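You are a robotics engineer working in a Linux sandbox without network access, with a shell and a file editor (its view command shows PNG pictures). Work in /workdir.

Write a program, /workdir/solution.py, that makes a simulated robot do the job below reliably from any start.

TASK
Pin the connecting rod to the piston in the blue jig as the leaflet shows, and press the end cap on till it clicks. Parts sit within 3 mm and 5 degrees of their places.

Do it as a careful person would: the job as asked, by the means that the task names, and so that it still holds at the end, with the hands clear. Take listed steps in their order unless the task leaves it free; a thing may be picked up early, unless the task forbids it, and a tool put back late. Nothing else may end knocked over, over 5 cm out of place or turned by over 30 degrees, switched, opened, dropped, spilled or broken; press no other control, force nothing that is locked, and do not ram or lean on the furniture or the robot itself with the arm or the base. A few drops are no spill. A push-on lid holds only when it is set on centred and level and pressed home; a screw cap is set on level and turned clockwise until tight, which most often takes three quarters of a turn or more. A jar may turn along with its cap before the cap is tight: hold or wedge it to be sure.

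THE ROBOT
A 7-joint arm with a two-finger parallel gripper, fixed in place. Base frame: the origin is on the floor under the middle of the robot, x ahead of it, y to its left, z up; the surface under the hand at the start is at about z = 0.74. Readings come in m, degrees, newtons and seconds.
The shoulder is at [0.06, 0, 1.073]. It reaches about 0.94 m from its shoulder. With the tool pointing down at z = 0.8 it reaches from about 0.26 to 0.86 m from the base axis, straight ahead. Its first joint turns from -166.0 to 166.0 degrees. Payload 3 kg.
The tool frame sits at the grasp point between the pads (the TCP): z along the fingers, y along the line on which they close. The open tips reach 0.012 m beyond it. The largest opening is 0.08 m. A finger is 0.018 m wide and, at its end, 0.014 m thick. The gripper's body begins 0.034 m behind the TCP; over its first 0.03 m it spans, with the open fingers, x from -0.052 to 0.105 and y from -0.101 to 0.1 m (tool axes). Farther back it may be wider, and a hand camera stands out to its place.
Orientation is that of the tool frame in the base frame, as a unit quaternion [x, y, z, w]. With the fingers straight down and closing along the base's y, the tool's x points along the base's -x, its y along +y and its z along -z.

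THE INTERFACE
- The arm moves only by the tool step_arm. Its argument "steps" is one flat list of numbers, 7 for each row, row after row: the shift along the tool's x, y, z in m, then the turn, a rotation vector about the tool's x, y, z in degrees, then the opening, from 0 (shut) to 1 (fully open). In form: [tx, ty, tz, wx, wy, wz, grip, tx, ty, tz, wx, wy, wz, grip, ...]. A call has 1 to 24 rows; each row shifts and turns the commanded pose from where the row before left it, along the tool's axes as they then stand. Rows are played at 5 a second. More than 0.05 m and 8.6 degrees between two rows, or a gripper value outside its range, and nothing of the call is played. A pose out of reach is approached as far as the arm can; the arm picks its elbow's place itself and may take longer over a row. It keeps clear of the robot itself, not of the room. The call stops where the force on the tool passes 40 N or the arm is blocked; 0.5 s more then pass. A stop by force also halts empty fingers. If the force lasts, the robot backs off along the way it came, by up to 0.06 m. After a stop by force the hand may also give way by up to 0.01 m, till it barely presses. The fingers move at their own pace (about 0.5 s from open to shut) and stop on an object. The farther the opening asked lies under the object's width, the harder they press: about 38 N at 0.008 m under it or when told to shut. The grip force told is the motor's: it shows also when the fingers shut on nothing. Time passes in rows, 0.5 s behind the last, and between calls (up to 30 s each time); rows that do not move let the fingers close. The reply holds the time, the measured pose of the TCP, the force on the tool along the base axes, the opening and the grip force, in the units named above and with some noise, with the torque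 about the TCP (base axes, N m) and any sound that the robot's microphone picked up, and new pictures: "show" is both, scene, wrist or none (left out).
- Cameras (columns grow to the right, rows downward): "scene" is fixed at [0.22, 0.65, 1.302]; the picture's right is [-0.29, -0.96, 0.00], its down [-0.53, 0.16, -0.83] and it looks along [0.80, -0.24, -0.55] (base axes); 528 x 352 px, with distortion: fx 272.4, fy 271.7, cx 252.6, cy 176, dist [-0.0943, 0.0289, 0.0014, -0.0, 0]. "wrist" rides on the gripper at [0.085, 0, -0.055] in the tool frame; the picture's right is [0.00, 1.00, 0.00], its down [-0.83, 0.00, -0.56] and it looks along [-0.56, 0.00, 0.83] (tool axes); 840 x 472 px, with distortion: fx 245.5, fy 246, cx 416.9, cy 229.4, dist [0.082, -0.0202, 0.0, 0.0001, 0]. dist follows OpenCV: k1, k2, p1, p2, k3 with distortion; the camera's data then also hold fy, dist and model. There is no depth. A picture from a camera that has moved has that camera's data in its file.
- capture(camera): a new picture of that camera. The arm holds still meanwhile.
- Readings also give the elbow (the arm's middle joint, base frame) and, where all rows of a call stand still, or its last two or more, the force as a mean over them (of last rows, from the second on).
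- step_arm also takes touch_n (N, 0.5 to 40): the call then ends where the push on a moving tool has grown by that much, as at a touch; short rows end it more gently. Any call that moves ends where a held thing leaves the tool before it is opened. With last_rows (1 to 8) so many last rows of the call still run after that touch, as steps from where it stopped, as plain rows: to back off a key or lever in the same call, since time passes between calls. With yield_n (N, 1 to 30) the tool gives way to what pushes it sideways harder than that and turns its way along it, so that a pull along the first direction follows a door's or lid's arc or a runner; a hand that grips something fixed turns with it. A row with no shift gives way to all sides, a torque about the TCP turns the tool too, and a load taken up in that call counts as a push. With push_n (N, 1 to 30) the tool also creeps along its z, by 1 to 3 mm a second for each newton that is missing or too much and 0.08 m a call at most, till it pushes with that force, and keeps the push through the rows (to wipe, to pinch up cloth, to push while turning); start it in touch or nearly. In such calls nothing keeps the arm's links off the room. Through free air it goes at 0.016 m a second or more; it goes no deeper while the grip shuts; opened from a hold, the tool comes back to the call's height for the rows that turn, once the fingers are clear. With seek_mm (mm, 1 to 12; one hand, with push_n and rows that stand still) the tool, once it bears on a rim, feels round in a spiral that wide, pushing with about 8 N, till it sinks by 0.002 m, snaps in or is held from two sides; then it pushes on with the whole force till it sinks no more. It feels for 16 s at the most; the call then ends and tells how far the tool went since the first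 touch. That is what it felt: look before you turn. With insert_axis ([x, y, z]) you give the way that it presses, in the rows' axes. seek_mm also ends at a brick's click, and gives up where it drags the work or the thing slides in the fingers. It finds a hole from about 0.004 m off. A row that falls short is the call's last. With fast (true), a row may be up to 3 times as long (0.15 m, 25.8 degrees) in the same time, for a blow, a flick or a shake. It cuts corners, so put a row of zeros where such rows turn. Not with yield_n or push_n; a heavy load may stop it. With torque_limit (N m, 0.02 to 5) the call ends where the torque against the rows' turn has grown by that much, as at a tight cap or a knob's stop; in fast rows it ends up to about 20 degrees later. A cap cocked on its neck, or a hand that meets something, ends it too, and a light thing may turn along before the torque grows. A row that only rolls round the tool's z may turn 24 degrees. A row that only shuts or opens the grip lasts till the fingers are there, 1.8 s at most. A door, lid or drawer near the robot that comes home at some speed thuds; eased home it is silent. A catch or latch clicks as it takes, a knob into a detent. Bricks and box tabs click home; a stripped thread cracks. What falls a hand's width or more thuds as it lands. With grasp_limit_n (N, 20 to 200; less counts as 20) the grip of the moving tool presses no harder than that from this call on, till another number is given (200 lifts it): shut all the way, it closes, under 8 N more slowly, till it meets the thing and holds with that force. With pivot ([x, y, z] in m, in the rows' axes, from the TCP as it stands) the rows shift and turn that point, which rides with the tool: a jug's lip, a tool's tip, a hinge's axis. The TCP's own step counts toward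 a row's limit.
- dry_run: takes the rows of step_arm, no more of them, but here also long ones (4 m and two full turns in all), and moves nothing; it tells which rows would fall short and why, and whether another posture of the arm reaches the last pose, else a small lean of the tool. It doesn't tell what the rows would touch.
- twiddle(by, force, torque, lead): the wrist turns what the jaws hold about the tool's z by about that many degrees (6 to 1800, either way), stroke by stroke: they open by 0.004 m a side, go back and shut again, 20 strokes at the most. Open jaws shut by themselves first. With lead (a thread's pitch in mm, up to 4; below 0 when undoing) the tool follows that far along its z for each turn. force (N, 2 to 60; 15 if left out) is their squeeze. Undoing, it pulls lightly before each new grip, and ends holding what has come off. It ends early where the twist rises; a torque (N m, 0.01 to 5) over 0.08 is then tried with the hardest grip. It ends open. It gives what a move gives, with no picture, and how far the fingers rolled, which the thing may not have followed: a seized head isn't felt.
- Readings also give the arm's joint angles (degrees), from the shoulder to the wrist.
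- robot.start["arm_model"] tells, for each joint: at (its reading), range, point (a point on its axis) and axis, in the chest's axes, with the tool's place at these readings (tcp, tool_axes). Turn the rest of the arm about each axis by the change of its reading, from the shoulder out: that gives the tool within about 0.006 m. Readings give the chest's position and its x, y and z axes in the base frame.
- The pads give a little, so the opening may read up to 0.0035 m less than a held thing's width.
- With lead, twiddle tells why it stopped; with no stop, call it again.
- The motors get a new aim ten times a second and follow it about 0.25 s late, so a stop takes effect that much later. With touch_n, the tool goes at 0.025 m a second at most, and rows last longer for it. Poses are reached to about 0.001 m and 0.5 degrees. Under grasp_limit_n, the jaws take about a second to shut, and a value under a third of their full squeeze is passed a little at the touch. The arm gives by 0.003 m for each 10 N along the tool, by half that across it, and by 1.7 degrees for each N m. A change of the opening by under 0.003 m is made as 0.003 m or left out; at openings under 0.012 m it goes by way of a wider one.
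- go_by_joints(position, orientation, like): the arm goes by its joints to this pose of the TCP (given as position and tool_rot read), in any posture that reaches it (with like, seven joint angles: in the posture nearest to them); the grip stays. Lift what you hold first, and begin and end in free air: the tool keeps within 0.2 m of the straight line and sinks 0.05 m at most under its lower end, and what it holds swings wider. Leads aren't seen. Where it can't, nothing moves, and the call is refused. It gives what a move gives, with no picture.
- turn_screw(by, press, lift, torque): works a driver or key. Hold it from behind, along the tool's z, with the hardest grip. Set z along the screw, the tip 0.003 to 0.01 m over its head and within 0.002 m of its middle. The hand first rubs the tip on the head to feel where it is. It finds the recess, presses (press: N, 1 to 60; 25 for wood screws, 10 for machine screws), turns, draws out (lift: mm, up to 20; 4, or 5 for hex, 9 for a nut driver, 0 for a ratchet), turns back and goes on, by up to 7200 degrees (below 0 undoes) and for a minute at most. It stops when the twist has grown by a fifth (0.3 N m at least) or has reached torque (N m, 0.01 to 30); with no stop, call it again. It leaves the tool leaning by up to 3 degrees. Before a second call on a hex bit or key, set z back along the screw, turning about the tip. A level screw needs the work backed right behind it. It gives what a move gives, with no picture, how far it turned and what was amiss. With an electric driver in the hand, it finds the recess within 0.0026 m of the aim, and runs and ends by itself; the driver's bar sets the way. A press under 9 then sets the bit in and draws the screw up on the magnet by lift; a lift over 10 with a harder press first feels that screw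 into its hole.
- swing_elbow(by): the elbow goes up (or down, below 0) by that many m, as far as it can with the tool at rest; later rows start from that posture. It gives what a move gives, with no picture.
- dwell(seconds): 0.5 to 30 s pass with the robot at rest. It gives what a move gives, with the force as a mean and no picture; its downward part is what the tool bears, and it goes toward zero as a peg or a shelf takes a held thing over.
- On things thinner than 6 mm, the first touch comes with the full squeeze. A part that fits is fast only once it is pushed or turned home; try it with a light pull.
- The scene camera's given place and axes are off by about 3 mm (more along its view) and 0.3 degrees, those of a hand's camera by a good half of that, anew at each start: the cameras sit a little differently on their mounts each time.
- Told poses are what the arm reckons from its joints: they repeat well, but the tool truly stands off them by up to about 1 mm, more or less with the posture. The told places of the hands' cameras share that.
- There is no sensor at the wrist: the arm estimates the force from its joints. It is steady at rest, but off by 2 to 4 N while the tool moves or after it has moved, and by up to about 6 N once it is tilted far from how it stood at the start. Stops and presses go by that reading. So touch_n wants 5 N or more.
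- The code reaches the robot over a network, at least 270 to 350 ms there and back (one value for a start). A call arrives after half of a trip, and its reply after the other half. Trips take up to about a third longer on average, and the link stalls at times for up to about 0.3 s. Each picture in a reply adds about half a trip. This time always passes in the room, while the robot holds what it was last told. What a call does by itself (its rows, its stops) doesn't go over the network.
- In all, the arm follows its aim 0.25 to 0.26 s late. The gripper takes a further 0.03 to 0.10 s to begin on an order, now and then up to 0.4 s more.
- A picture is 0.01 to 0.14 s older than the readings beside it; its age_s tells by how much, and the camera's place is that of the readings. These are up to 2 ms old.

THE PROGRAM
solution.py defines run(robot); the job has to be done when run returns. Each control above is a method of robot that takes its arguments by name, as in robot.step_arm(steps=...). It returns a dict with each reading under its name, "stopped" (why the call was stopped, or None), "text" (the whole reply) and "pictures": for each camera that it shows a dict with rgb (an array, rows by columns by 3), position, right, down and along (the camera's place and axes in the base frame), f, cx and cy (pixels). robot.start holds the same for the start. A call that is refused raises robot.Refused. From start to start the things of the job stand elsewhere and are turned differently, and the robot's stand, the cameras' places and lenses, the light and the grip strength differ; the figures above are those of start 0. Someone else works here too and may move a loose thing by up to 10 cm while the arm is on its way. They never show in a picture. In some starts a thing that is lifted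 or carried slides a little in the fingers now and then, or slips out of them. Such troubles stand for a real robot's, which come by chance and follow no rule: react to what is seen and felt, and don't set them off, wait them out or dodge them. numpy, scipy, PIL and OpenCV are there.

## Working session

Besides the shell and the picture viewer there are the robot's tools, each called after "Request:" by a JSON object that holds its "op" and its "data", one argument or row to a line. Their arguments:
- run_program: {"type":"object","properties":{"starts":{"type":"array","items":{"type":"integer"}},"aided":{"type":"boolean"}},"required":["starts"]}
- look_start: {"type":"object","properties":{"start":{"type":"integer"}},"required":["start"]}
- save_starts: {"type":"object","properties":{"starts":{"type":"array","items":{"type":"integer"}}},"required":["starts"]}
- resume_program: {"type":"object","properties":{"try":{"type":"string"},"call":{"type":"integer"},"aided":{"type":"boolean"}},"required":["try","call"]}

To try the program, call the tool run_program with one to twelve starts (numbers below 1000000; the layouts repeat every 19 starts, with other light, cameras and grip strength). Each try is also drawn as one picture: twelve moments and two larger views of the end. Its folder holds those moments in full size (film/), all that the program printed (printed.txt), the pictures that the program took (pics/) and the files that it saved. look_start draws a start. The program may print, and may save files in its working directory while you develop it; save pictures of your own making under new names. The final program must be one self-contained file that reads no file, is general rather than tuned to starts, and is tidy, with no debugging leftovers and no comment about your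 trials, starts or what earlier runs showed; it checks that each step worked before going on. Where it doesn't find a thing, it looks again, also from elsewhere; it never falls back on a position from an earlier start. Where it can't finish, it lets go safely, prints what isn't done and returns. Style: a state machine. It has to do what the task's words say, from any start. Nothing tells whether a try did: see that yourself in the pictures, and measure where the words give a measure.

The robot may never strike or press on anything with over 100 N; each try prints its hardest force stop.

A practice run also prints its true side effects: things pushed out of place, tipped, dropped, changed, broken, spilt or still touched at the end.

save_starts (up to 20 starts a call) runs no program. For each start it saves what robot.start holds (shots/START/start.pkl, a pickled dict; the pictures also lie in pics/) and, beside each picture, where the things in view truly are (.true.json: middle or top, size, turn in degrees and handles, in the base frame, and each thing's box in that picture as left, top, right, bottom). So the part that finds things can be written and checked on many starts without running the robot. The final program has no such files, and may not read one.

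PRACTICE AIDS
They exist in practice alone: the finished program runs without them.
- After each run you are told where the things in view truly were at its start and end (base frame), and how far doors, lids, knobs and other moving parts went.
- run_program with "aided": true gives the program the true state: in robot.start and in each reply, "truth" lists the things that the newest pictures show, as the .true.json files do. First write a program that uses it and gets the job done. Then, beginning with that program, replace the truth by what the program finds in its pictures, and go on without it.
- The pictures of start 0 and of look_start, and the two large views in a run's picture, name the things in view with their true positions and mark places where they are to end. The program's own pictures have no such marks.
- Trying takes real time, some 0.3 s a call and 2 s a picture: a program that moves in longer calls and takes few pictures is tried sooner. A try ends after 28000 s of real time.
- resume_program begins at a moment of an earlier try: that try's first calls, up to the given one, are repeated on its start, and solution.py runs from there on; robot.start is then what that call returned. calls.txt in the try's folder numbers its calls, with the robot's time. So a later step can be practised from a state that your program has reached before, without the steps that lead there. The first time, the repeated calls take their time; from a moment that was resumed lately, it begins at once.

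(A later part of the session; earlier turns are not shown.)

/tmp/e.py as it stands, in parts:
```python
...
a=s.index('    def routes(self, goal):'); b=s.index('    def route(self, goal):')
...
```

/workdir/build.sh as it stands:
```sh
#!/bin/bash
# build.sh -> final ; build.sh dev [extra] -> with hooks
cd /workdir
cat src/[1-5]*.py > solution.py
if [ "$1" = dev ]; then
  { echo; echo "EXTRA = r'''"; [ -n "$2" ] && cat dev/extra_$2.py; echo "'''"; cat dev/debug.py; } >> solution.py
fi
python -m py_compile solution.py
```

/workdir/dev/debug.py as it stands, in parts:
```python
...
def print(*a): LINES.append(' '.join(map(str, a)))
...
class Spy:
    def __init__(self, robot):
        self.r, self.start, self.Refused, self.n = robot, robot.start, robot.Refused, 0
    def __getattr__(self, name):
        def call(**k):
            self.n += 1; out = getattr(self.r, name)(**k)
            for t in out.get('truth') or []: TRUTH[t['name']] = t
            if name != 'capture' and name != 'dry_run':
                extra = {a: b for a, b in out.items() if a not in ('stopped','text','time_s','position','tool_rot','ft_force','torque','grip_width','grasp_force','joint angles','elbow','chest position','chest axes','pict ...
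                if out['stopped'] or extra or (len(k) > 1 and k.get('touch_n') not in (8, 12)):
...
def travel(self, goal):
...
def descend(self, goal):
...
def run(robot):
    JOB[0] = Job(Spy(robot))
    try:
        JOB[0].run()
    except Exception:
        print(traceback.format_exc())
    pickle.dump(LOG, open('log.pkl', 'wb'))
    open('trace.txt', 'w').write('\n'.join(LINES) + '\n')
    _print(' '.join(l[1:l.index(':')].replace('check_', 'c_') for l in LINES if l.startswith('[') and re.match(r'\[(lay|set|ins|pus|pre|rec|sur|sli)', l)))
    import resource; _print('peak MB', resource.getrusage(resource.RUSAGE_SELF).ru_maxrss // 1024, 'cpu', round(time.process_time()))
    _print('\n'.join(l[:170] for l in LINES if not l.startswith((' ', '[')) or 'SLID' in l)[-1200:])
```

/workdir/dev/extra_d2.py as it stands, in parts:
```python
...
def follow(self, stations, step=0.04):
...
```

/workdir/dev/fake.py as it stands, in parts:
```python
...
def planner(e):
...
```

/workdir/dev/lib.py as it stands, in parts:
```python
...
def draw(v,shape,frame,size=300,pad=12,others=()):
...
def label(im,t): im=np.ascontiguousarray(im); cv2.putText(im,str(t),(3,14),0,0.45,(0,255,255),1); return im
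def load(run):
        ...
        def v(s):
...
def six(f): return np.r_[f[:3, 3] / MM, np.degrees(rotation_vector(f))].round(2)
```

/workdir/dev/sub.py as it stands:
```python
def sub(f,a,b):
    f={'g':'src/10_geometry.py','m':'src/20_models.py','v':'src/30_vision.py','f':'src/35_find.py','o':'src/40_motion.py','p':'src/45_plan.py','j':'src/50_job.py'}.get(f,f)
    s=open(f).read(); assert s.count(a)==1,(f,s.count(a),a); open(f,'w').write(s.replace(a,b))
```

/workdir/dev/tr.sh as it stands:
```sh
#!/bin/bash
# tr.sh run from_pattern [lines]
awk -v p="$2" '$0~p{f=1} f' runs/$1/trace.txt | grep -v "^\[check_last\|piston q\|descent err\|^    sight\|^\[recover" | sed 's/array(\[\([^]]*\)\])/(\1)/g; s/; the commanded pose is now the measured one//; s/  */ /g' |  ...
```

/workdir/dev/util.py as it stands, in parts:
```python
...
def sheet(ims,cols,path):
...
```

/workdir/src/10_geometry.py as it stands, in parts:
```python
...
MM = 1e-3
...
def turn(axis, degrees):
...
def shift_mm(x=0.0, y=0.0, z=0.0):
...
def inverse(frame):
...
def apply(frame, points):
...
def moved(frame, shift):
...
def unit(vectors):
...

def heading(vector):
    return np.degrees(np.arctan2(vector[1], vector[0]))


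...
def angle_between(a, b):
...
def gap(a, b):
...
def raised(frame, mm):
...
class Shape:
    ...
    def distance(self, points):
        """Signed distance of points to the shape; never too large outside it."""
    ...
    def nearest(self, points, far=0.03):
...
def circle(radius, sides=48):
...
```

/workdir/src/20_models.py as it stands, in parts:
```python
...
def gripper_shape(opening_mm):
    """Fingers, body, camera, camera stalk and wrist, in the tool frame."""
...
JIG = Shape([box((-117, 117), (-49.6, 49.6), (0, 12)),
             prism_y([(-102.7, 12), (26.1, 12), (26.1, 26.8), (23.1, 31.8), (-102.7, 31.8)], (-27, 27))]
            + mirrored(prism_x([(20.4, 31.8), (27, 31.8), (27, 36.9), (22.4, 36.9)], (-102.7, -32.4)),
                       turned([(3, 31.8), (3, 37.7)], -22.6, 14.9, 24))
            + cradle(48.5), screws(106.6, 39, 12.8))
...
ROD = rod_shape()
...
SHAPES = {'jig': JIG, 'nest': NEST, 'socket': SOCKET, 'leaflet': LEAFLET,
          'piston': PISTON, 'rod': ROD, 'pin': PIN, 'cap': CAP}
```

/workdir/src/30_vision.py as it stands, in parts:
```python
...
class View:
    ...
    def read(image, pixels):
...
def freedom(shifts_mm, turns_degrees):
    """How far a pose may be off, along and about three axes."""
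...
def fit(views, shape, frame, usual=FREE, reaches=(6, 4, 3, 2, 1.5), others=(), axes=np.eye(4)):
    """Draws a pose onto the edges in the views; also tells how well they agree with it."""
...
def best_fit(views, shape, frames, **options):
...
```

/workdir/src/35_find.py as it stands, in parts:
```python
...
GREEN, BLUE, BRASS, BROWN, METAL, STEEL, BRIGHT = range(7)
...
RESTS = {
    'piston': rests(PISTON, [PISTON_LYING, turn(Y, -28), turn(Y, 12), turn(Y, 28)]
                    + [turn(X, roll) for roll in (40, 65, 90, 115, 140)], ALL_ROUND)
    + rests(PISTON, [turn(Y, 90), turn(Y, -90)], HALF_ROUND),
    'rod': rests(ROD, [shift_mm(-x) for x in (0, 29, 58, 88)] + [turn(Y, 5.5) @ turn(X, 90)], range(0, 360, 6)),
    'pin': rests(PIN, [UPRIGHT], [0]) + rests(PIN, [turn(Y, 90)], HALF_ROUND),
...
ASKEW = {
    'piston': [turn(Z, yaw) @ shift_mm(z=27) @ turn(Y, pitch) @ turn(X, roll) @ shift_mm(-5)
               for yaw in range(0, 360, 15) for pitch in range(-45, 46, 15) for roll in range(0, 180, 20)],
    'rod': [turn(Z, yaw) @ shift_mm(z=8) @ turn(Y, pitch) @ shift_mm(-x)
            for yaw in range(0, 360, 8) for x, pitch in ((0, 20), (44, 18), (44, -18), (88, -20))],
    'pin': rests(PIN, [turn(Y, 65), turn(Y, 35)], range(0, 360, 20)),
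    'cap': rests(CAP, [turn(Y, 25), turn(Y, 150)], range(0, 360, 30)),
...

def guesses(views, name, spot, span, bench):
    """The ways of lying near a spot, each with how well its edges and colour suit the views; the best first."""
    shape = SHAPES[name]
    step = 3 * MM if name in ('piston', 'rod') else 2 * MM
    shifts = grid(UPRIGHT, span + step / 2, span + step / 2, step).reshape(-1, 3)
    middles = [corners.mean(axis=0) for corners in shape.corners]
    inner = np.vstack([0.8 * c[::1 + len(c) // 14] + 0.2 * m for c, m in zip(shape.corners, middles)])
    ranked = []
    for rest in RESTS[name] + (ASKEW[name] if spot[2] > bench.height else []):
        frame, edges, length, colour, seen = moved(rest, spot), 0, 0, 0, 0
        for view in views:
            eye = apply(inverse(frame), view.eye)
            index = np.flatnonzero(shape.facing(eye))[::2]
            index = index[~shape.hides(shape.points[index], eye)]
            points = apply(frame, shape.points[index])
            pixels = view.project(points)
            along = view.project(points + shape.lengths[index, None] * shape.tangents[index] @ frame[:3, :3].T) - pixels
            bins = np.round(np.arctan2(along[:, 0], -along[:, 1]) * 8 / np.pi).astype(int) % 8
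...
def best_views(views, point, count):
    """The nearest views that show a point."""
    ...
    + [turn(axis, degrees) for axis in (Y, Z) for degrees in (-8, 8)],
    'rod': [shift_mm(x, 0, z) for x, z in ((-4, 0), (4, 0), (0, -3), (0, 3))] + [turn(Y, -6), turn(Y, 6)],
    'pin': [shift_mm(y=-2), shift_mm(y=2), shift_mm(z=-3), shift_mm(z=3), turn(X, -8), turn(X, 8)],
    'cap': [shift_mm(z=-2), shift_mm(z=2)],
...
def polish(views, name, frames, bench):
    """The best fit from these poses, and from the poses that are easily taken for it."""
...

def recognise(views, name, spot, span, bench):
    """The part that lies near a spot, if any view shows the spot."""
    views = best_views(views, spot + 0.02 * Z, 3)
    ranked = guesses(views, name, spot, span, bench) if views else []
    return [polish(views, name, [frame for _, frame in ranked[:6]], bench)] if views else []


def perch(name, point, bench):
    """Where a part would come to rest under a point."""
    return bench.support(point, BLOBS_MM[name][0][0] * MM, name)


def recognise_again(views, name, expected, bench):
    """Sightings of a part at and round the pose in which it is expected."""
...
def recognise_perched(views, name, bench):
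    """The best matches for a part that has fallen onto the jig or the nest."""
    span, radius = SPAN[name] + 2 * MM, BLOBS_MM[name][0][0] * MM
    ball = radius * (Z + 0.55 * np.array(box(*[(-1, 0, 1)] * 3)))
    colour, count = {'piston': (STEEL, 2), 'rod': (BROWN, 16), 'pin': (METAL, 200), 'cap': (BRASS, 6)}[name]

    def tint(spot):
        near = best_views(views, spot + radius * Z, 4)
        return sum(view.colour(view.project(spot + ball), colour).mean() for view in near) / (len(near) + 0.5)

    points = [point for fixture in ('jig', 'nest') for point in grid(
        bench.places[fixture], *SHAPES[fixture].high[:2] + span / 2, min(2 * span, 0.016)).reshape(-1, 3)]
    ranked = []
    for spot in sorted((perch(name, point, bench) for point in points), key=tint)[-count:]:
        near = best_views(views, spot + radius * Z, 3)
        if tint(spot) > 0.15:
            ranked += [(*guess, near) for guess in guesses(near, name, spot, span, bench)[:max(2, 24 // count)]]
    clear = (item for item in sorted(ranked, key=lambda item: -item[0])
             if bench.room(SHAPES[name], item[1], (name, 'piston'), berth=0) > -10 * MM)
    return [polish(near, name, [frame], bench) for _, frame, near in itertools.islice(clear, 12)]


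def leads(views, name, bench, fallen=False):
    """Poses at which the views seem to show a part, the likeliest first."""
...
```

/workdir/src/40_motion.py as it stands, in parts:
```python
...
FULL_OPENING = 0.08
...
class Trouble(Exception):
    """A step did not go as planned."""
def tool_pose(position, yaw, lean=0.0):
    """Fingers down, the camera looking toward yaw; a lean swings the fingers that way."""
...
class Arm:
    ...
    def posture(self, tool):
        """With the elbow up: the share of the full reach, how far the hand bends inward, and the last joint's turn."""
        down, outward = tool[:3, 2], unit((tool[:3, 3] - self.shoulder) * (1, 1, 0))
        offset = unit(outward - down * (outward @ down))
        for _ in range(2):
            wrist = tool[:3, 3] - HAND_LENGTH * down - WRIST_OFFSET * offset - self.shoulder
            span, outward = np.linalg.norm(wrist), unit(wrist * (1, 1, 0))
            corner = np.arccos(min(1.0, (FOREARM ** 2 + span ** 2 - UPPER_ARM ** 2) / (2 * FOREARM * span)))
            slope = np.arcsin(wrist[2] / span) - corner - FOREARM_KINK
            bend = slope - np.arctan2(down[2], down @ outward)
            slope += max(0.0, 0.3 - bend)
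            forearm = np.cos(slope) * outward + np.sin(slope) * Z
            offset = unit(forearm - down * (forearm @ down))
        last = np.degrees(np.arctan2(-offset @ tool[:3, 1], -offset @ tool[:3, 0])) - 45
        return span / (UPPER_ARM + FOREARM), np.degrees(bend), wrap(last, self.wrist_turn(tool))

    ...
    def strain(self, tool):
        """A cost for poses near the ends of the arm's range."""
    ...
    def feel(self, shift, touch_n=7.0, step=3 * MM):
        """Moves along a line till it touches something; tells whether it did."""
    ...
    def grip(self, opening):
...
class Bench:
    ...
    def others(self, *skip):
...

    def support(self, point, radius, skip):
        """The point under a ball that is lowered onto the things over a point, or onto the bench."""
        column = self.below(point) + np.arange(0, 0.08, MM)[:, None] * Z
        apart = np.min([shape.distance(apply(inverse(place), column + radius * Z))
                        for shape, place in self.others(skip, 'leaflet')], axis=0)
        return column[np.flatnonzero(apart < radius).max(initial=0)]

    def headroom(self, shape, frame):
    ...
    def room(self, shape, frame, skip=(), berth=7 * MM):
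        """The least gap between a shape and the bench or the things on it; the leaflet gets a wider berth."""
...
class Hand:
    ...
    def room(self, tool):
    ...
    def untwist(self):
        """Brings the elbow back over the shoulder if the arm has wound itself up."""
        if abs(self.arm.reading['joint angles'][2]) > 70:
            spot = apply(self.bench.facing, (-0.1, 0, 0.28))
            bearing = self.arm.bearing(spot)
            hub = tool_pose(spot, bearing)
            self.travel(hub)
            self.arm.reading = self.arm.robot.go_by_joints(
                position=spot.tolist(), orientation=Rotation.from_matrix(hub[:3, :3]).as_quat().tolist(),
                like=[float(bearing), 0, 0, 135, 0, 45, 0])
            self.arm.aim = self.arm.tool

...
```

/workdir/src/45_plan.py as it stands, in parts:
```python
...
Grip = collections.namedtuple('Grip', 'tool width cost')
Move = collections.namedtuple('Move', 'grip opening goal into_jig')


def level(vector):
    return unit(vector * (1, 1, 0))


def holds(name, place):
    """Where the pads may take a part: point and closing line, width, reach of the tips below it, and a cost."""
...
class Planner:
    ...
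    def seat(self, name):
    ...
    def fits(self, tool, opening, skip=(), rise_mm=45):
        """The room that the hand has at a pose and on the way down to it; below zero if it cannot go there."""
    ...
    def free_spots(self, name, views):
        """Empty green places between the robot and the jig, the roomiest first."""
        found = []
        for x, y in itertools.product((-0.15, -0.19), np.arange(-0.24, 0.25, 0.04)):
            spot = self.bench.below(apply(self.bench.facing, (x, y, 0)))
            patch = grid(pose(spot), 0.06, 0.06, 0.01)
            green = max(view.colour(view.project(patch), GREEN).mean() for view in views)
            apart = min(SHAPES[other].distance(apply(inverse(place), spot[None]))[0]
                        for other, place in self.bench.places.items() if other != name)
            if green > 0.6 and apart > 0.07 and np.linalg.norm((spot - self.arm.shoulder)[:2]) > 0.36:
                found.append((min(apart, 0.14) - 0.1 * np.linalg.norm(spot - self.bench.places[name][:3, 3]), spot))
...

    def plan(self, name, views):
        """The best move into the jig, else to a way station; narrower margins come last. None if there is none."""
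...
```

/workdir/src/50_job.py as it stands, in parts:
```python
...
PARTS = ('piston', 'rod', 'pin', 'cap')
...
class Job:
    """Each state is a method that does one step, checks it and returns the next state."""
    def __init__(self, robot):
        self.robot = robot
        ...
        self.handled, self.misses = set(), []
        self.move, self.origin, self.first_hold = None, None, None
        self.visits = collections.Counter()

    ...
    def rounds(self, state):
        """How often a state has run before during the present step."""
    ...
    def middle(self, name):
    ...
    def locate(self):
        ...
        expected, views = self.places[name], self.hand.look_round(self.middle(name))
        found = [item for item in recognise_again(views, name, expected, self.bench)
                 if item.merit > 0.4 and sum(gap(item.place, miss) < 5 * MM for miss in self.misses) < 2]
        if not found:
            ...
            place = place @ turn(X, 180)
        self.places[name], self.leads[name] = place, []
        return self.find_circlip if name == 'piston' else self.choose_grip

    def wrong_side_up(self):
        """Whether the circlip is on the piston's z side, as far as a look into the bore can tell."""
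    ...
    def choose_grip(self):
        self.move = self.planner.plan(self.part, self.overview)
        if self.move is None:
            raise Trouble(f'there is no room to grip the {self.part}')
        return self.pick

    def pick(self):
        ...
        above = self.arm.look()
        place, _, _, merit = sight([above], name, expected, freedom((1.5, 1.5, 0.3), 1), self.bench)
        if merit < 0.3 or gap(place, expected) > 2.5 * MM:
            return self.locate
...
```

```bash
cd /workdir && sed -n '/check_rod:pin\] #209/,/locate:piston\] #221/p' runs/020_start5/trace.txt | cut -c1-150; python - <<'EOF'
exec(open('dev/lib.py').read())
L=load('020_start5'); ims=[]
for n in (157,159,211,213,215,217,219,221,243,245):
    e=L[n]; P=L[157]['places']; v=e.v
    f,q=best_fit([v],JIG,[P['jig']@shift_mm(x,y) for x in (-4,0,4) for y in (-4,0,4)],usual=freedom(6,2))
    print(n,e['state'],e['joints'],'jig off',six(inverse(P['jig'])@f),round(q,2),'age',e['pic'].get('age_s'),'cam-tool',six(inverse(e['tool'])@v.tool))
    if n in (157,211,213,215): ims.append(label(draw(v,JIG,P['jig'],700),n))
sheet(ims,2,'pics/a.png')
EOF
```

```text
[check_rod:pin] #209 t=466.4 [129.9, 70.4, -63.5, 149.2, 29.1, 42.1, -78.4]
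    piston q 0.41
    off seat [ 0.32  0.54  0.66  0.96 -0.25  0.74] -> check_piston
[check_piston:rod] #213 t=474.2 [83.0, 56.6, -67.7, 112.4, 63.3, 59.7, -34.1]
    piston q 0.43
    off seat [ 0.42 -1.95  0.2  -0.1   3.66  0.24] -> locate
[locate:piston] #217 t=478.8 [83.2, 56.7, -67.8, 112.5, 63.5, 59.7, -34.2]
    recognise_again [array([0.39, 0.36, 0.  ]), array([0.34, 0.11, 0.  ]), array([0.21, 0.44, 0.18])]
    leads []
    cpu 13.4
[locate:piston] #221 t=482.8 [82.2, 57.7, -66.1, 111.5, 64.2, 58.9, -34.3]
157 check_rod:pin [7.0, 26.6, 8.5, 117.2, -6.3, 36.5, 0.9] jig off [-0.03  0.09 -0.58 -0.23  0.2  -0.11] 0.67 age 0.116 cam-tool [ 0.04  0.27  0.05  0.07 -0.12 -0.02]
159 check_rod:pin [12.6, 26.6, 9.6, 117.3, -7.2, 36.4, 8.2] jig off [-0.31  0.14 -0.09 -0.29  0.17 -0.08] 0.63 age 0.107 cam-tool [ 0.02 -0.01 -0.02 -0.06 -0.03  0.07]
211 check_rod:pin [76.1, 56.1, -67.4, 112.5, 62.9, 59.3, -40.6] jig off [ 1.69 -2.32  2.78 -0.83  0.13  0.23] 0.66 age 0.112 cam-tool [ 0.1  -0.08 -0.23 -0.03 -0.01  0.08]
213 check_rod:pin [83.0, 56.6, -67.7, 112.4, 63.3, 59.7, -34.1] jig off [ 2.28 -2.38  3.31 -0.73  0.07  0.24] 0.63 age 0.104 cam-tool [ 0.49 -0.05 -0.03  0.02 -0.01  0.06]
215 check_piston:rod [76.4, 56.6, -67.8, 112.5, 63.5, 59.7, -40.9] jig off [ 2.03 -2.23  2.27 -0.91  0.06  0.31] 0.63 age 0.124 cam-tool [-0.23  0.24  0.15  0.09  0.    0.07]
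217 check_piston:rod [83.2, 56.7, -67.8, 112.5, 63.5, 59.7, -34.2] jig off [ 2.3  -2.37  3.07 -0.76  0.1   0.22] 0.64 age 0.122 cam-tool [-0.18  0.03 -0.09  0.02 -0.01  0.06]
219 locate:piston [75.7, 57.9, -66.3, 111.4, 64.4, 59.1, -40.9] jig off [-0.09 -3.43  0.21 -0.59  0.59 -0.05] 0.43 age 0.108 cam-tool [ 0.1  -0.17  0.    0.06 -0.1   0.09]
221 locate:piston [82.2, 57.7, -66.1, 111.5, 64.2, 58.9, -34.3] jig off [ 2.28 -2.17  3.24 -0.73  0.13  0.18] 0.62 age 0.106 cam-tool [-0.15  0.05  0.09 -0.05  0.02  0.17]Traceback (most recent call last):
  File "<stdin>", line 4, in <module>
KeyError: 243
```

View /workdir/pics/a.png

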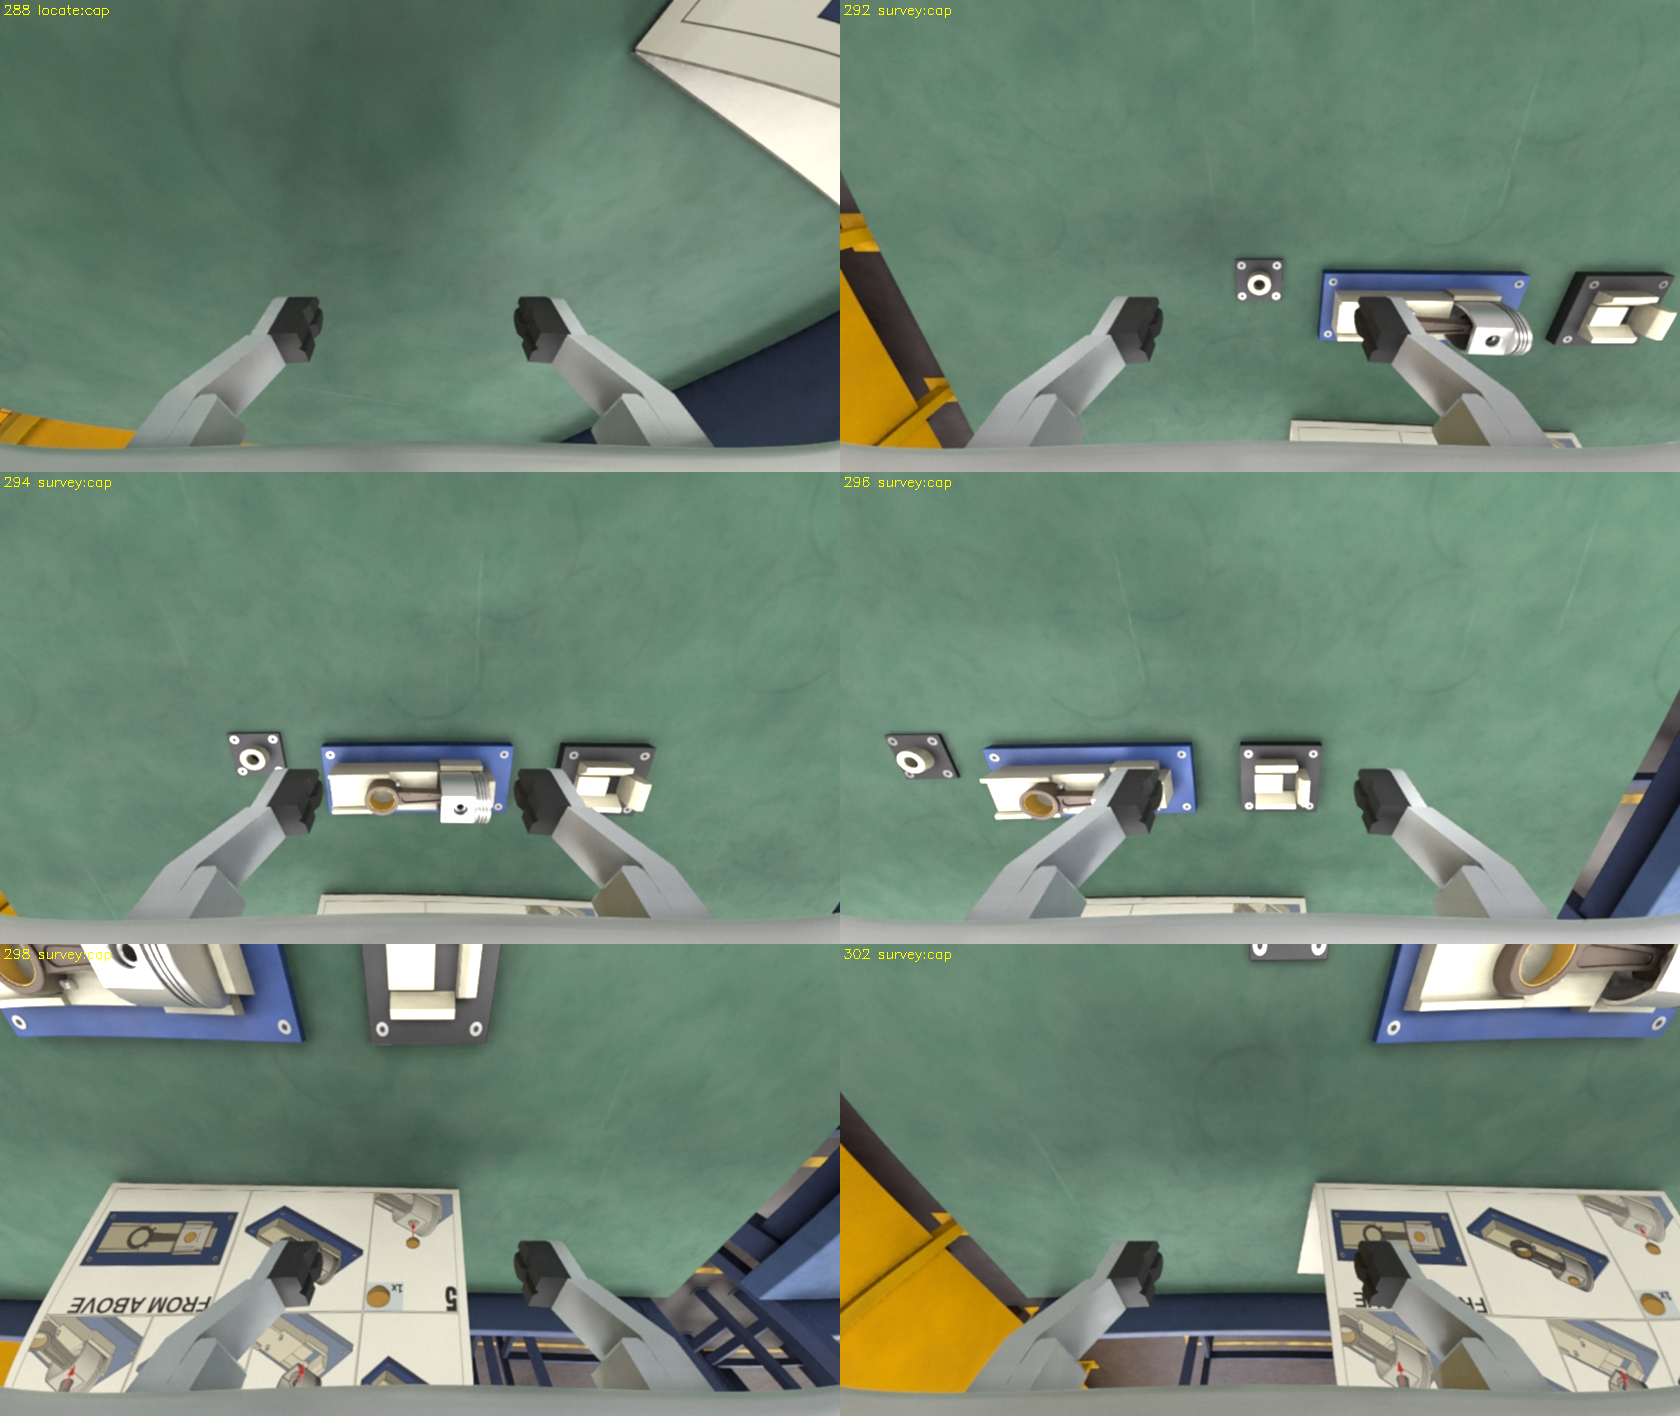

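```bash
cd /workdir && cat > dev/x.py <<'EOF'
exec(open('dev/lib.py').read())
rows=[]
for run in sorted(glob.glob('runs/0[12][089]_start*'))[1:]:
    run=run[5:]
    try: L=load(run)
    except Exception: continue
    ns=[n for n in L if L[n]['state'].startswith('check')]
    for n in ns[::3]:
        e=L[n]; j=e['joints']; el=apply(turn(Z,j[0])@turn(Y,j[1])@turn(Z,j[2]),(0.0825,0,0.316))
        side=np.cross(unit((e['tool'][:3,3]-(0.06,0,0))*(1,1,0)),el)[2]
        f,q=fit([e.v],JIG,e['places']['jig'],freedom(3,0.5),others=[(SHAPES[k],p) for k,p in e['places'].items() if k in('piston','rod')])
        d=(inverse(e['places']['jig'])@f); rows.append((side,np.linalg.norm(apply(d,(0.048,0,0.05))-(0.048,0,0.05))/MM,j[2]))
        e.__dict__.pop('v',None)
rows=np.array(rows)
for lo,hi in zip([-.4,-.2,-.15,-.1,-.05,0,.05,.1,.15,.2],[-.2,-.15,-.1,-.05,0,.05,.1,.15,.2,.4]):
    r=rows[(rows[:,0]>lo)&(rows[:,0]<=hi)]
    if len(r): print(lo,hi,len(r),'err med/max',np.median(r[:,1]).round(1),r[:,1].max().round(1),'j3',r[:,2].min(),r[:,2].max())
EOF
python dev/x.py
```

```text
-0.1 -0.05 13 err med/max 0.3 0.6 j3 22.3 29.6
-0.05 0 68 err med/max 0.3 0.9 j3 0.4 20.2
0 0.05 28 err med/max 0.3 0.4 j3 -13.0 -0.7
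0.1 0.15 8 err med/max 0.4 0.6 j3 -49.8 -42.6
0.2 0.4 2 err med/max 2.9 3.8 j3 -67.8 -67.4
```

```bash
cd /workdir && cat > /tmp/e.py <<'EOF'
exec(open('dev/sub.py').read())
sub('o',"""        \"\"\"Brings the elbow back over the shoulder if the arm has wound itself up.\"\"\"
        if abs(self.arm.reading['joint angles'][2]) > 70:
""","""        \"\"\"Brings the elbow back over the shoulder if it has swung aside; the camera is calibrated for that posture.\"\"\"
        elbow, tool = self.arm.reading['elbow'] - self.arm.shoulder, self.arm.tool[:3, 3] - self.arm.shoulder
        if abs(np.cross(level(tool), elbow)[2]) > 0.12 or abs(self.arm.reading['joint angles'][2]) > 70:
""")
sub('p',"""def level(vector):
    return unit(vector * (1, 1, 0))


""","")
sub('g',"""def heading(vector):""","""def level(vector):
    return unit(vector * (1, 1, 0))


def heading(vector):""")
sub('o',"tool[:3, 2], unit((tool[:3, 3] - self.shoulder) * (1, 1, 0))","tool[:3, 2], level(tool[:3, 3] - self.shoulder)")
sub('o',"np.linalg.norm(wrist), unit(wrist * (1, 1, 0))","np.linalg.norm(wrist), level(wrist)")
sub('j',"""freedom((1.5, 1.5, 0.3), 1), self.bench)
        if merit < 0.3 or gap(place, expected) > 2.5 * MM:""","""freedom((2, 2, 0.3), 1), self.bench)
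        if merit < 0.35 or gap(place, expected) > 5 * MM:""")
# askew attitudes
sub('f',"""            for yaw in range(0, 360, 8) for x, pitch in ((0, 20), (44, 18), (44, -18), (88, -20))],
""","""            for yaw in range(0, 360, 8) for x, pitch in ((0, 20), (0, -20), (44, 18), (44, -18), (88, -20))]
    + [turn(Z, yaw) @ shift_mm(z=19) @ turn(Y, pitch) @ turn(X, roll)
       for yaw in range(0, 360, 8) for pitch in (-22, -8, 5, 16, 28) for roll in (45, 90, 135)],
""")
sub('f',"def guesses(views, name, spot, span, bench):","def guesses(views, name, spot, span, attitudes):")
sub('f',"    for rest in RESTS[name] + (ASKEW[name] if spot[2] > bench.height else []):\n","    for rest in attitudes:\n")
sub('f',"guesses(near, name, spot, span, bench)[:max(2, 24 // count)]]","guesses(near, name, spot, span, attitudes)[:max(2, 24 // count)]]")
sub('f',"    ranked = []\n    for spot in sorted((perch","    ranked, attitudes = [], RESTS[name] + ASKEW[name]\n    for spot in sorted((perch")
sub('f',"'rod': (BROWN, 16)","'rod': (BROWN, 12)")
s=open('src/35_find.py').read()
a=s.index('def recognise(views'); b=s.index('def perch(')
s=s[:a]+'''def recognise(views, name, spot, span, bench):
    """The best matches for a part that rests near a spot, or leans on something there."""
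    views = best_views(views, spot + 0.02 * Z, 3)
    crowded = bench.apart(spot[None], name)[0] < np.abs(SHAPES[name].vertices).max() + span
    return [polish(views, name, [frame for _, frame in guesses(views, name, spot, span, attitudes)[:6]], bench)
            for attitudes in [RESTS[name], ASKEW[name]][:1 + crowded] if views]


'''+s[b:]
open('src/35_find.py','w').write(s)
sub('o',"""    def support(self, point, radius, skip):""","""    def apart(self, points, *skip):
        \"\"\"The distance from each point to the nearest thing.\"\"\"
        return np.min([shape.distance(apply(inverse(place), points)) for shape, place in self.others(*skip)], axis=0)

    def support(self, point, radius, skip):""")
sub('o',"""        apart = np.min([shape.distance(apply(inverse(place), column + radius * Z))
                        for shape, place in self.others(skip, 'leaflet')], axis=0)
        return column[np.flatnonzero(apart < radius).max(initial=0)]
""","""        return column[np.flatnonzero(self.apart(column + radius * Z, skip, 'leaflet') < radius).max(initial=0)]
""")
sub('p',"""            apart = min(SHAPES[other].distance(apply(inverse(place), spot[None]))[0]
                        for other, place in self.bench.places.items() if other != name)
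""","""            apart = self.bench.apart(spot[None], name)[0]
""")
sub('j',"""        found = [item for item in recognise_again(views, name, expected, self.bench)
                 if item.merit > 0.4 and""","""        least = 0.55 if self.rounds(self.survey) < 2 else 0.4
        found = [item for item in recognise_again(views, name, expected, self.bench)
                 if item.merit > least and""")
# shove
sub('p',"""Move = collections.namedtuple('Move', 'grip opening goal into_jig')
""","""Move = collections.namedtuple('Move', 'grip opening goal into_jig')
Shove = collections.namedtuple('Shove', 'tool shift cost')
""")
s=open('src/45_plan.py').read().rstrip('\n')+'''

    def shove(self, name, point, lines):
        """A push with the shut fingertips at a point of a part, along the line that best leads to open bench."""
        place, shape, fingers = self.bench.places[name], SHAPES[name], gripper_shape(0)
        shoves, open_bench = [], apply(self.bench.facing, (-0.17, 0, 0))
        for line in lines:
            if min(self.bench.room(shape, moved(raised(place, 3), mm * MM * line), (name,), 0) for mm in (15, 45)) < 0:
                continue
            for yaw, lean in itertools.product(range(0, 360, 45), (0, 20, 35)):
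                tool = tool_pose(point, heading(line) + yaw, lean)
                tool = moved(tool, (point[2] - apply(tool, fingers.vertices)[:, 2].min()) * Z)
                while shape.nearest(apply(inverse(place) @ tool, fingers.probes)) < 3 * MM:
                    tool = moved(tool, -MM * line)
                if (self.fits(tool, 0) > MM
                        and all(self.fits(moved(tool, mm * MM * line), 0, (name,)) > MM for mm in (15, 30))):
                    cost = lean + self.arm.strain(tool) + np.linalg.norm(point + 0.03 * line - open_bench) / MM
                    shoves.append(Shove(tool, 0.03 * line, cost + 10 * (yaw % 90 > 0)))
        return min(shoves, key=lambda item: item.cost, default=None)


'''
open('src/45_plan.py','w').write(s)
sub('j',"""        self.move = self.planner.plan(self.part, self.overview)
        if self.move is None:
            raise Trouble(f'there is no room to grip the {self.part}')
        return self.pick
""","""        \"\"\"A rod on its edge is tipped over first; a part that offers no grip is pushed to where it may offer one.\"\"\"
        name, place = self.part, self.places[self.part]
        if name == 'rod' and abs(place[2, 2]) < 0.5 and self.bench.headroom(ROD, place) < 3 * MM:
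            self.shove = self.planner.shove(name, place[:3, 3] + 8 * MM * Z, level(np.outer((1, -1), place[:3, 2])))
            if self.shove:
                return self.nudge
        self.move = self.planner.plan(name, self.overview)
        if self.move:
            return self.pick
        self.shove = self.planner.shove(name, self.middle(name), np.c_[circle(1, 12), np.zeros(12)])
        if self.shove is None:
            raise Trouble(f'there is no room to grip the {name}')
        return self.nudge

    def nudge(self):
        self.handled.add(self.part)
        self.arm.grip(0)
        self.hand.travel(raised(self.shove.tool, 45))
        if not self.arm.descend(self.shove.tool):
            raise Trouble(f'the fingers met something beside the {self.part}')
        self.arm.feel(self.shove.shift, 10)
        self.places[self.part] = moved(self.places[self.part], 0.9 * self.shove.shift)
        self.arm.follow([moved(self.arm.aim, -0.1 * self.shove.shift), raised(self.arm.aim, 45)], 0.01)
        self.arm.grip(FULL_OPENING)
        return self.check_last
""")
sub('j',"        self.move, self.origin, self.first_hold = None, None, None","        self.move, self.shove, self.origin, self.first_hold = None, None, None, None")
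sub('dev/debug.py',"(lay|set|ins|pus|pre|rec|sur|sli)","(lay|set|ins|pus|pre|rec|sur|sli|nud)")
EOF
python /tmp/e.py; cat > dev/x.py <<'EOF'
exec(open('dev/lib.py').read())
exec(open('dev/fake.py').read())
L=load('020_start8'); ims=[]
for a,b in ((83,85),(111,113),(132,134),(140,142),(190,192)):
    vs=[L[a].v,L[b].v]; pl=planner(L[b]); B=pl.bench; t=L[b]['truth']['connecting rod']; t0=time.time()
    R=recognise_again(vs,'rod',B.places['rod'],B)
    print(a,t['centre'],t['tilt'],round(time.time()-t0),[(np.round(r[2:],2),((apply(r.place,ROD.middle)-t['centre'])/MM).round(),round(angle_between(r.place[:3,2],Z))) for r in R])
    r=max(R,key=lambda r:r.score); ims+=[label(draw(v,ROD,r.place,330,pad=25),a) for v in vs]
B.places['rod']=place=r.place; t0=time.time()
s=pl.shove('rod',place[:3,3]+8*MM*Z,level(np.outer((1,-1),place[:3,2]))); print(six(place),six(s.tool),s.shift,s.cost,time.time()-t0)
sheet(ims,5,'pics/a.png')
EOF
python dev/x.py
```

```text
83 [0.638, 0.075, 0.775] 87 7 [(array([-0.08,  0.  ]), array([ 45.,  19., -27.]), 0), (array([0.34, 0.  ]), array([ -3., -16., -28.]), 8), (array([0.08, 0.  ]), array([ 17., -15., -19.]), 136), (array([0.35, 0.28]), array([ 0.,  1., 12.]), 89), (array([0.5 , 0.32]), array([5., 0., 4.]), 90)]
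111 [0.638, 0.075, 0.775] 87 7 [(array([0.71, 0.4 ]), array([ 1., -2., -0.]), 27), (array([0.37, 0.  ]), array([  5.,  -6., -30.]), 6), (array([0.39, 0.  ]), array([  5.,  -5., -19.]), 93), (array([0.66, 0.41]), array([ 73., -10.,  16.]), 93), (array([0.88, 0.57]), array([-1., -2.,  2.]), 94)]
132 [0.638, 0.074, 0.775] 89 7 [(array([0.72, 0.41]), array([ 2., -1., -0.]), 26), (array([0.39, 0.  ]), array([  5.,  -2., -18.]), 92), (array([0.44, 0.  ]), array([  5.,  -2., -19.]), 92), (array([0.75, 0.48]), array([ 72., -16.,  16.]), 91), (array([1.07, 0.74]), array([-0.,  0.,  0.]), 90)]
140 [0.638, 0.074, 0.775] 89 7 [(array([0.64, 0.36]), array([ 72., -17.,  17.]), 91), (array([0.18, 0.  ]), array([-17.,  -3., -22.]), 92), (array([0.22, 0.  ]), array([-16.,   9., -21.]), 82), (array([0.98, 0.67]), array([-5.,  1., 24.]), 88), (array([0.95, 0.64]), array([-4.,  0., 32.]), 89)]
190 [0.494, 0.134, 0.756] 90 2 [(array([1.04, 0.72]), array([-0., -0., -0.]), 90), (array([1. , 0.7]), array([ 0., -0., -1.]), 90)]
[506.07  95.84 758.9   56.    83.91  78.61] [ 487.02   89.74  778.9    27.82 -177.84   -0.  ] [ 0.0286  0.0092 -0.    ] 43.107175162571664 0.45363879203796387
```

View /workdir/pics/a.png

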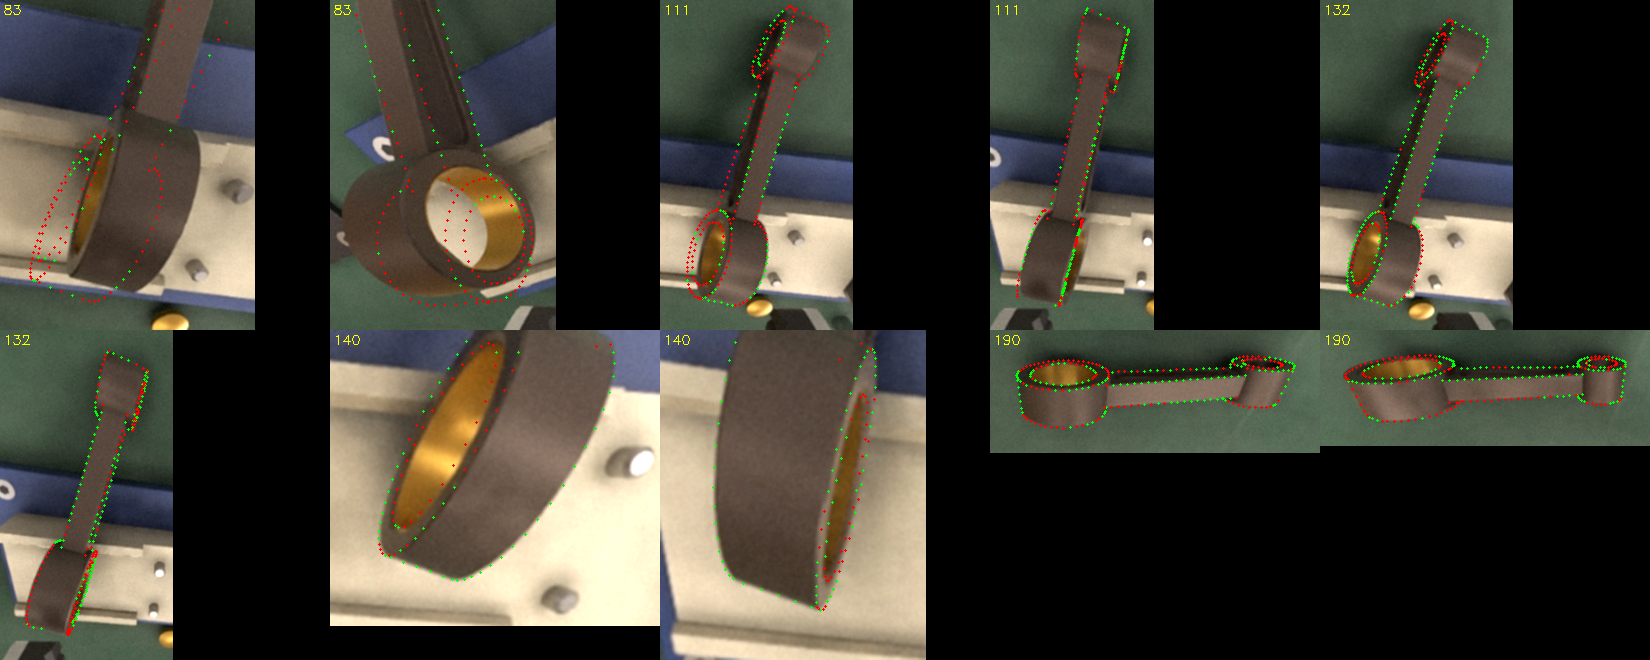

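```bash
cd /workdir && cat > /tmp/e.py <<'EOF'
exec(open('dev/sub.py').read())
sub('j',"""        self.places[name], self.leads[name] = place, []
        return""","""        self.places[name], self.leads[name] = place, []
        if np.linalg.norm(self.middle(name) - apply(expected, SHAPES[name].middle)) > 0.025:
            return self.locate
        return""")
sub('f',"""+ [turn(Y, -6), turn(Y, 6)],""","""
    + [turn(Y, -6), turn(Y, 6), turn(X, -12), turn(X, 12)],""")
sub('f',"""(0, -3), (0, 3))] \n""","""(0, -3), (0, 3))]\n""")
sub('dev/debug.py',"""self.r, self.start, self.Refused, self.n = robot, robot.start, robot.Refused, 0
""","""self.r, self.start, self.Refused, self.n = robot, robot.start, robot.Refused, 0
        if 'RESUME' in globals():
            base = pickle.load(open('/workdir/dev/start.pkl', 'rb')) if False else {}
            r = robot.step_arm(steps=[0, 0, 0, 0, 0, 0, 1.0], show='both')
            self.start = {**robot.start, **r}
            self.start.setdefault('arm_model', dict(point=[None, [0.06, 0, 0]]))
""")
EOF
python /tmp/e.py; cat > dev/resume.py <<'EOF'
_cc = Job.calibrate_camera
def calibrate_camera(self):
    _cc(self); self.done = RESUME; self.handled = set(PARTS[:RESUME + 1])
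    for n in PARTS[:RESUME]: self.places[n] = self.planner.seat(n)
    return self.find_parts
Job.calibrate_camera = calibrate_camera
EOF
(echo "RESUME = 1"; cat dev/resume.py) > dev/extra_r.py; ./build.sh dev r; sed -n '76,82p' runs/020_start8/calls.txt
```

```text
76 167.8 s step_arm
77 169.7 s step_arm
78 173.9 s step_arm
79 174.3 s capture
80 176.1 s step_arm
81 176.4 s capture
82 180.5 s step_arm
```

Request:
{"op": "resume_program", "data": {
  "try": "020_start8",
  "call": 79,
  "aided": true
}}

```text
start 8: the program ran to its end; ended at 791 s after 275 calls; force stops 0; side effects: none; picture: runs/021_start8/film.png
truly, at the start (base frame, m): piston middle [0.781, 0.096, 0.765], turned 49.0 degrees; connecting rod middle [0.854, -0.042, 0.748], turned -42.0 degrees; piston pin middle [0.768, 0.205, 0.758], turned -89.0 degrees; end cap middle [0.755, 0.129, 0.745], turned 155.0 degrees
truly, at the end (base frame, m): piston middle [0.685, 0.185, 0.78], turned -90.0 degrees; connecting rod middle [0.685, 0.132, 0.779], turned -90.0 degrees; end cap middle [0.686, 0.18, 0.803], turned -115.0 degrees; leaflet middle [1.031, 0.128, 0.873], turned -92.0 degrees
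survey nudge nudge nudge nudge nudge nudge survey lay_rod recover set_aside lay_rod slide_rod insert_pin set_cap press_cap
peak MB 375 cpu 296
lay_rod: the fingers would catch on the dowels
Done: the rod is pinned to the piston and the end cap is home.
```

```bash
cd /workdir && dev/tr.sh 021_start8 'find_parts' 200 | grep -v "^\[check_piston\|off seat\|cpu" | head -75
```

```text
[find_parts:rod] #22 t=213.3
 rod [637.49 74.83 775.77] tilt 87.1 yaw 171 err [-0.51 -0.17 0.77] 87
 pin [768.23 204.16 758.06] tilt 0.1 yaw -5 err [ 0.23 -0.84 0.06] 0
 cap [754.75 128.22 744.95] tilt 0.0 yaw 0 err [-0.25 -0.78 -0.05] 0
[locate:rod] #22 t=213.3
 recognise_again [(0.66, 1.13, 0.8 ), (0.43, 0.42, 0. ), (0.39, 0.47, 0. ), (0.42, 0.69, 0.42), (0.66, 1.13, 0.8 )]
 rod [637.67 75.06 775.04] tilt 86.8 yaw 171 err [-0.33 0.06 0.04] 87
[choose_grip:rod] #26 t=249.3
[nudge:rod] #26 t=249.3
 #31 t=269.0 {'touch_n': 10} [0.6722, 0.0651, 0.8148] [-0.1, 1.0, -0.3] 0.0 
[locate:rod] #37 t=277.2
 recognise_again [(0.24, 0.33, 0.15), (0.39, 0.28, 0. ), (0.4, 0.4, 0. ), (0.28, 0.44, 0.28), (0.63, 1.08, 0.75)]
 rod [638.47 65.92 777.02] tilt 54.4 yaw 156 err [-0.53 -0.08 0.02] 55
[choose_grip:rod] #41 t=282.3
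[nudge:rod] #41 t=282.3
 #46 t=307.2 {'touch_n': 10} [0.6388, 0.0511, 0.7886] [0.3, 0.8, -0.8] 0.0 
[locate:rod] #52 t=316.8
 recognise_again [(0.25, 0.27, 0.14), (0.39, 0.35, 0. ), (0.4, 0.4, 0. ), (0.26, 0.36, 0.26), (0.62, 1.06, 0.74)]
 rod [637.04 74.98 776.98] tilt 57.6 yaw 177 err [ 0.04 -1.02 -0.02] 59
[choose_grip:rod] #56 t=322.1
[nudge:rod] #56 t=322.1
 #61 t=346.7 {'touch_n': 10} [0.6368, 0.0776, 0.7897] [-1.1, -0.7, 1.1] 0.0 
[locate:rod] #67 t=356.0
 recognise_again [(0.39, 0.59, 0.39), (0.38, 0.47, 0. ), (0.38, 0.48, 0. ), (0.43, 0.7 , 0.43), (0.65, 1.12, 0.79)]
 rod [637.25 90.58 775.48] tilt 91.7 yaw -177 err [ 0.25 -0.42 0.48] 91
[choose_grip:rod] #71 t=360.9
[nudge:rod] #71 t=360.9
 #76 t=381.3 {'touch_n': 10} [0.6728, 0.0883, 0.814] [1.5, 1.5, 0.0] 0.0 
[locate:rod] #82 t=389.5
 recognise_again [(0.29, 0.3 , 0.16), (0.51, 0.54, 0. ), (0.41, 0.41, 0. ), (0.38, 0.58, 0.38), (0.66, 1.11, 0.78)]
 rod [637.62 79.2 775.87] tilt 86.6 yaw 168 err [-0.38 0.2 0.87] 86
[choose_grip:rod] #86 t=394.2
[nudge:rod] #86 t=394.2
 #91 t=415.5 {'touch_n': 10} [0.6731, 0.0812, 0.8158] [-0.7, -0.7, -1.2] 0.0 
[locate:rod] #97 t=424.9
 recognise_again [(0.25, 0.35, 0.14), (0.38, 0.39, 0. ), (0.39, 0.38, 0. ), (0.28, 0.5 , 0.28), (0.64, 1.09, 0.77)]
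 rod [637.31 87.82 777.37] tilt 114.6 yaw -170 err [-0.69 -0.18 0.37] 114
[choose_grip:rod] #101 t=429.9
[nudge:rod] #101 t=429.9
 #106 t=454.3 {'touch_n': 10} [0.6728, 0.1062, 0.8159] [0.2, -0.4, 0.0] 0.0 
[locate:rod] #112 t=463.8
 recognise_again [(0.33, 0.53, 0.33), (0.45, 0.46, 0. ), (0.38, 0.32, 0. ), (0.52, 0.59, 0.49), (0.42, 0.67, 0.42)]
 leads []
[locate:rod] #116 t=469.5
[survey:rod] #116 t=469.5
[find_parts:rod] #136 t=519.1
 leads [(676., 111., 787.)]
 leads [(755., 128., 744.)]
 leads [(768., 204., 758.)]
 rod [640.23 106.6 770.96] tilt 24.1 yaw -173 err [ 0.23 -0.4 -0.04] 157
 pin [768.07 204.36 757.95] tilt 0.2 yaw 3 err [ 0.07 -0.64 -0.05] 0
 cap [754.62 128.38 744.97] tilt 0.0 yaw 2 err [-0.38 -0.62 -0.03] 0
[locate:rod] #136 t=519.1
 recognise_again [(0.7 , 1.01, 0.78), (0.44, 0.48, 0. ), (0.36, 0.29, 0. ), (0.44, 0.58, 0.44), (0.37, 0.67, 0.38)]
 rod [640.5 106.57 770.66] tilt 23.5 yaw -173 err [ 0.5 -0.43 -0.34] 157
[choose_grip:rod] #140 t=554.8
 move JIG open 38 w 16 pick yaw/lean 8 12 goal [685.02 127.89 793. ] -90 12
[pick:rod] #144 t=554.8
[lift:rod] #151 t=576.3
 held #153 q 0.63 at [-37.25 -0.35 5.49] change [ 0.24 0.06 -0.13 -0.28 -0.55 -0.05] w 16.0 | vs seat [ 19.95 8.67 42.02 -20.85 16.06 96.45]
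[lay_rod:rod] #153 t=578.1
 route [[-44.0, -26.0, 79.0, 8], [-68.0, -44.0, 71.0, -90], [2.0, -44.0, 71.0, -90]]
 held #155 q 0.68 at [-36.97 -0.46 5.49] change [ 0.28 -0.11 0. -0.2 0.28 0.14] w 16.0 | vs seat [-38.18 0.01 19.57 -0.17 -0.42 0.06]
 held #157 q 0.65 at [-36.85 -0.45 5.49] change [ 0.11 0.01 -0. 0.18 0.07 -0.01] w 16.0 | vs seat [-40.03 -0.32 7.02 0.39 0.11 0.17]
 held #159 q 0.64 at [-36.76 -0.4 5.38] change [ 0.09 0.05 -0.11 -0.2 0.1 -0.08] w 16.0 | vs seat [-39.68 -0.3 7.18 -0.35 -0.19 0.19]
 held #161 q 0.66 at [-36.77 -0.37 5.37] change [-0. 0.03 -0.01 -0.1 -0.03 -0.02] w 16.0 | vs seat [-38.53 0.63 6.63 0.03 0.02 -0.32]
 held #163 q 0.66 at [-36.73 -0.33 5.3 ] change [ 0.04 0.04 -0.07 -0.06 0.11 -0.02] w 16.0 | vs seat [-39.25 -0.24 7.77 -0.17 0.22 0.02]
lay_rod: the fingers would catch on the dowels
[set_aside:rod] #164 t=597.9
 route [[2.0, -45.0, 94.0, -90], [-48.0, -45.0, 94.0, -90], [-43.0, -26.0, 64.0, 8]]
 held #166 q 0.61 at [-37.77 -0.34 5.66] change [-1.04 -0.01 0.35 1.18 -1.27 0.12] w 16.0 | vs seat [ 19.58 7.72 27.17 -20.68 17.7 96.38]
 #168 t=607.5 {'touch_n': 6} [0.6395, 0.1061, 0.7849] [0.1, 1.9, 3.3] 0.016 
 short -0.45
[locate:rod] #175 t=617.4
 recognise_again [(0.73, 1.03, 0.81), (0.44, 0.42, 0. ), (0.4 , 0.37, 0. ), (0.54, 0.67, 0.54), (0.34, 0.62, 0.34)]
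```

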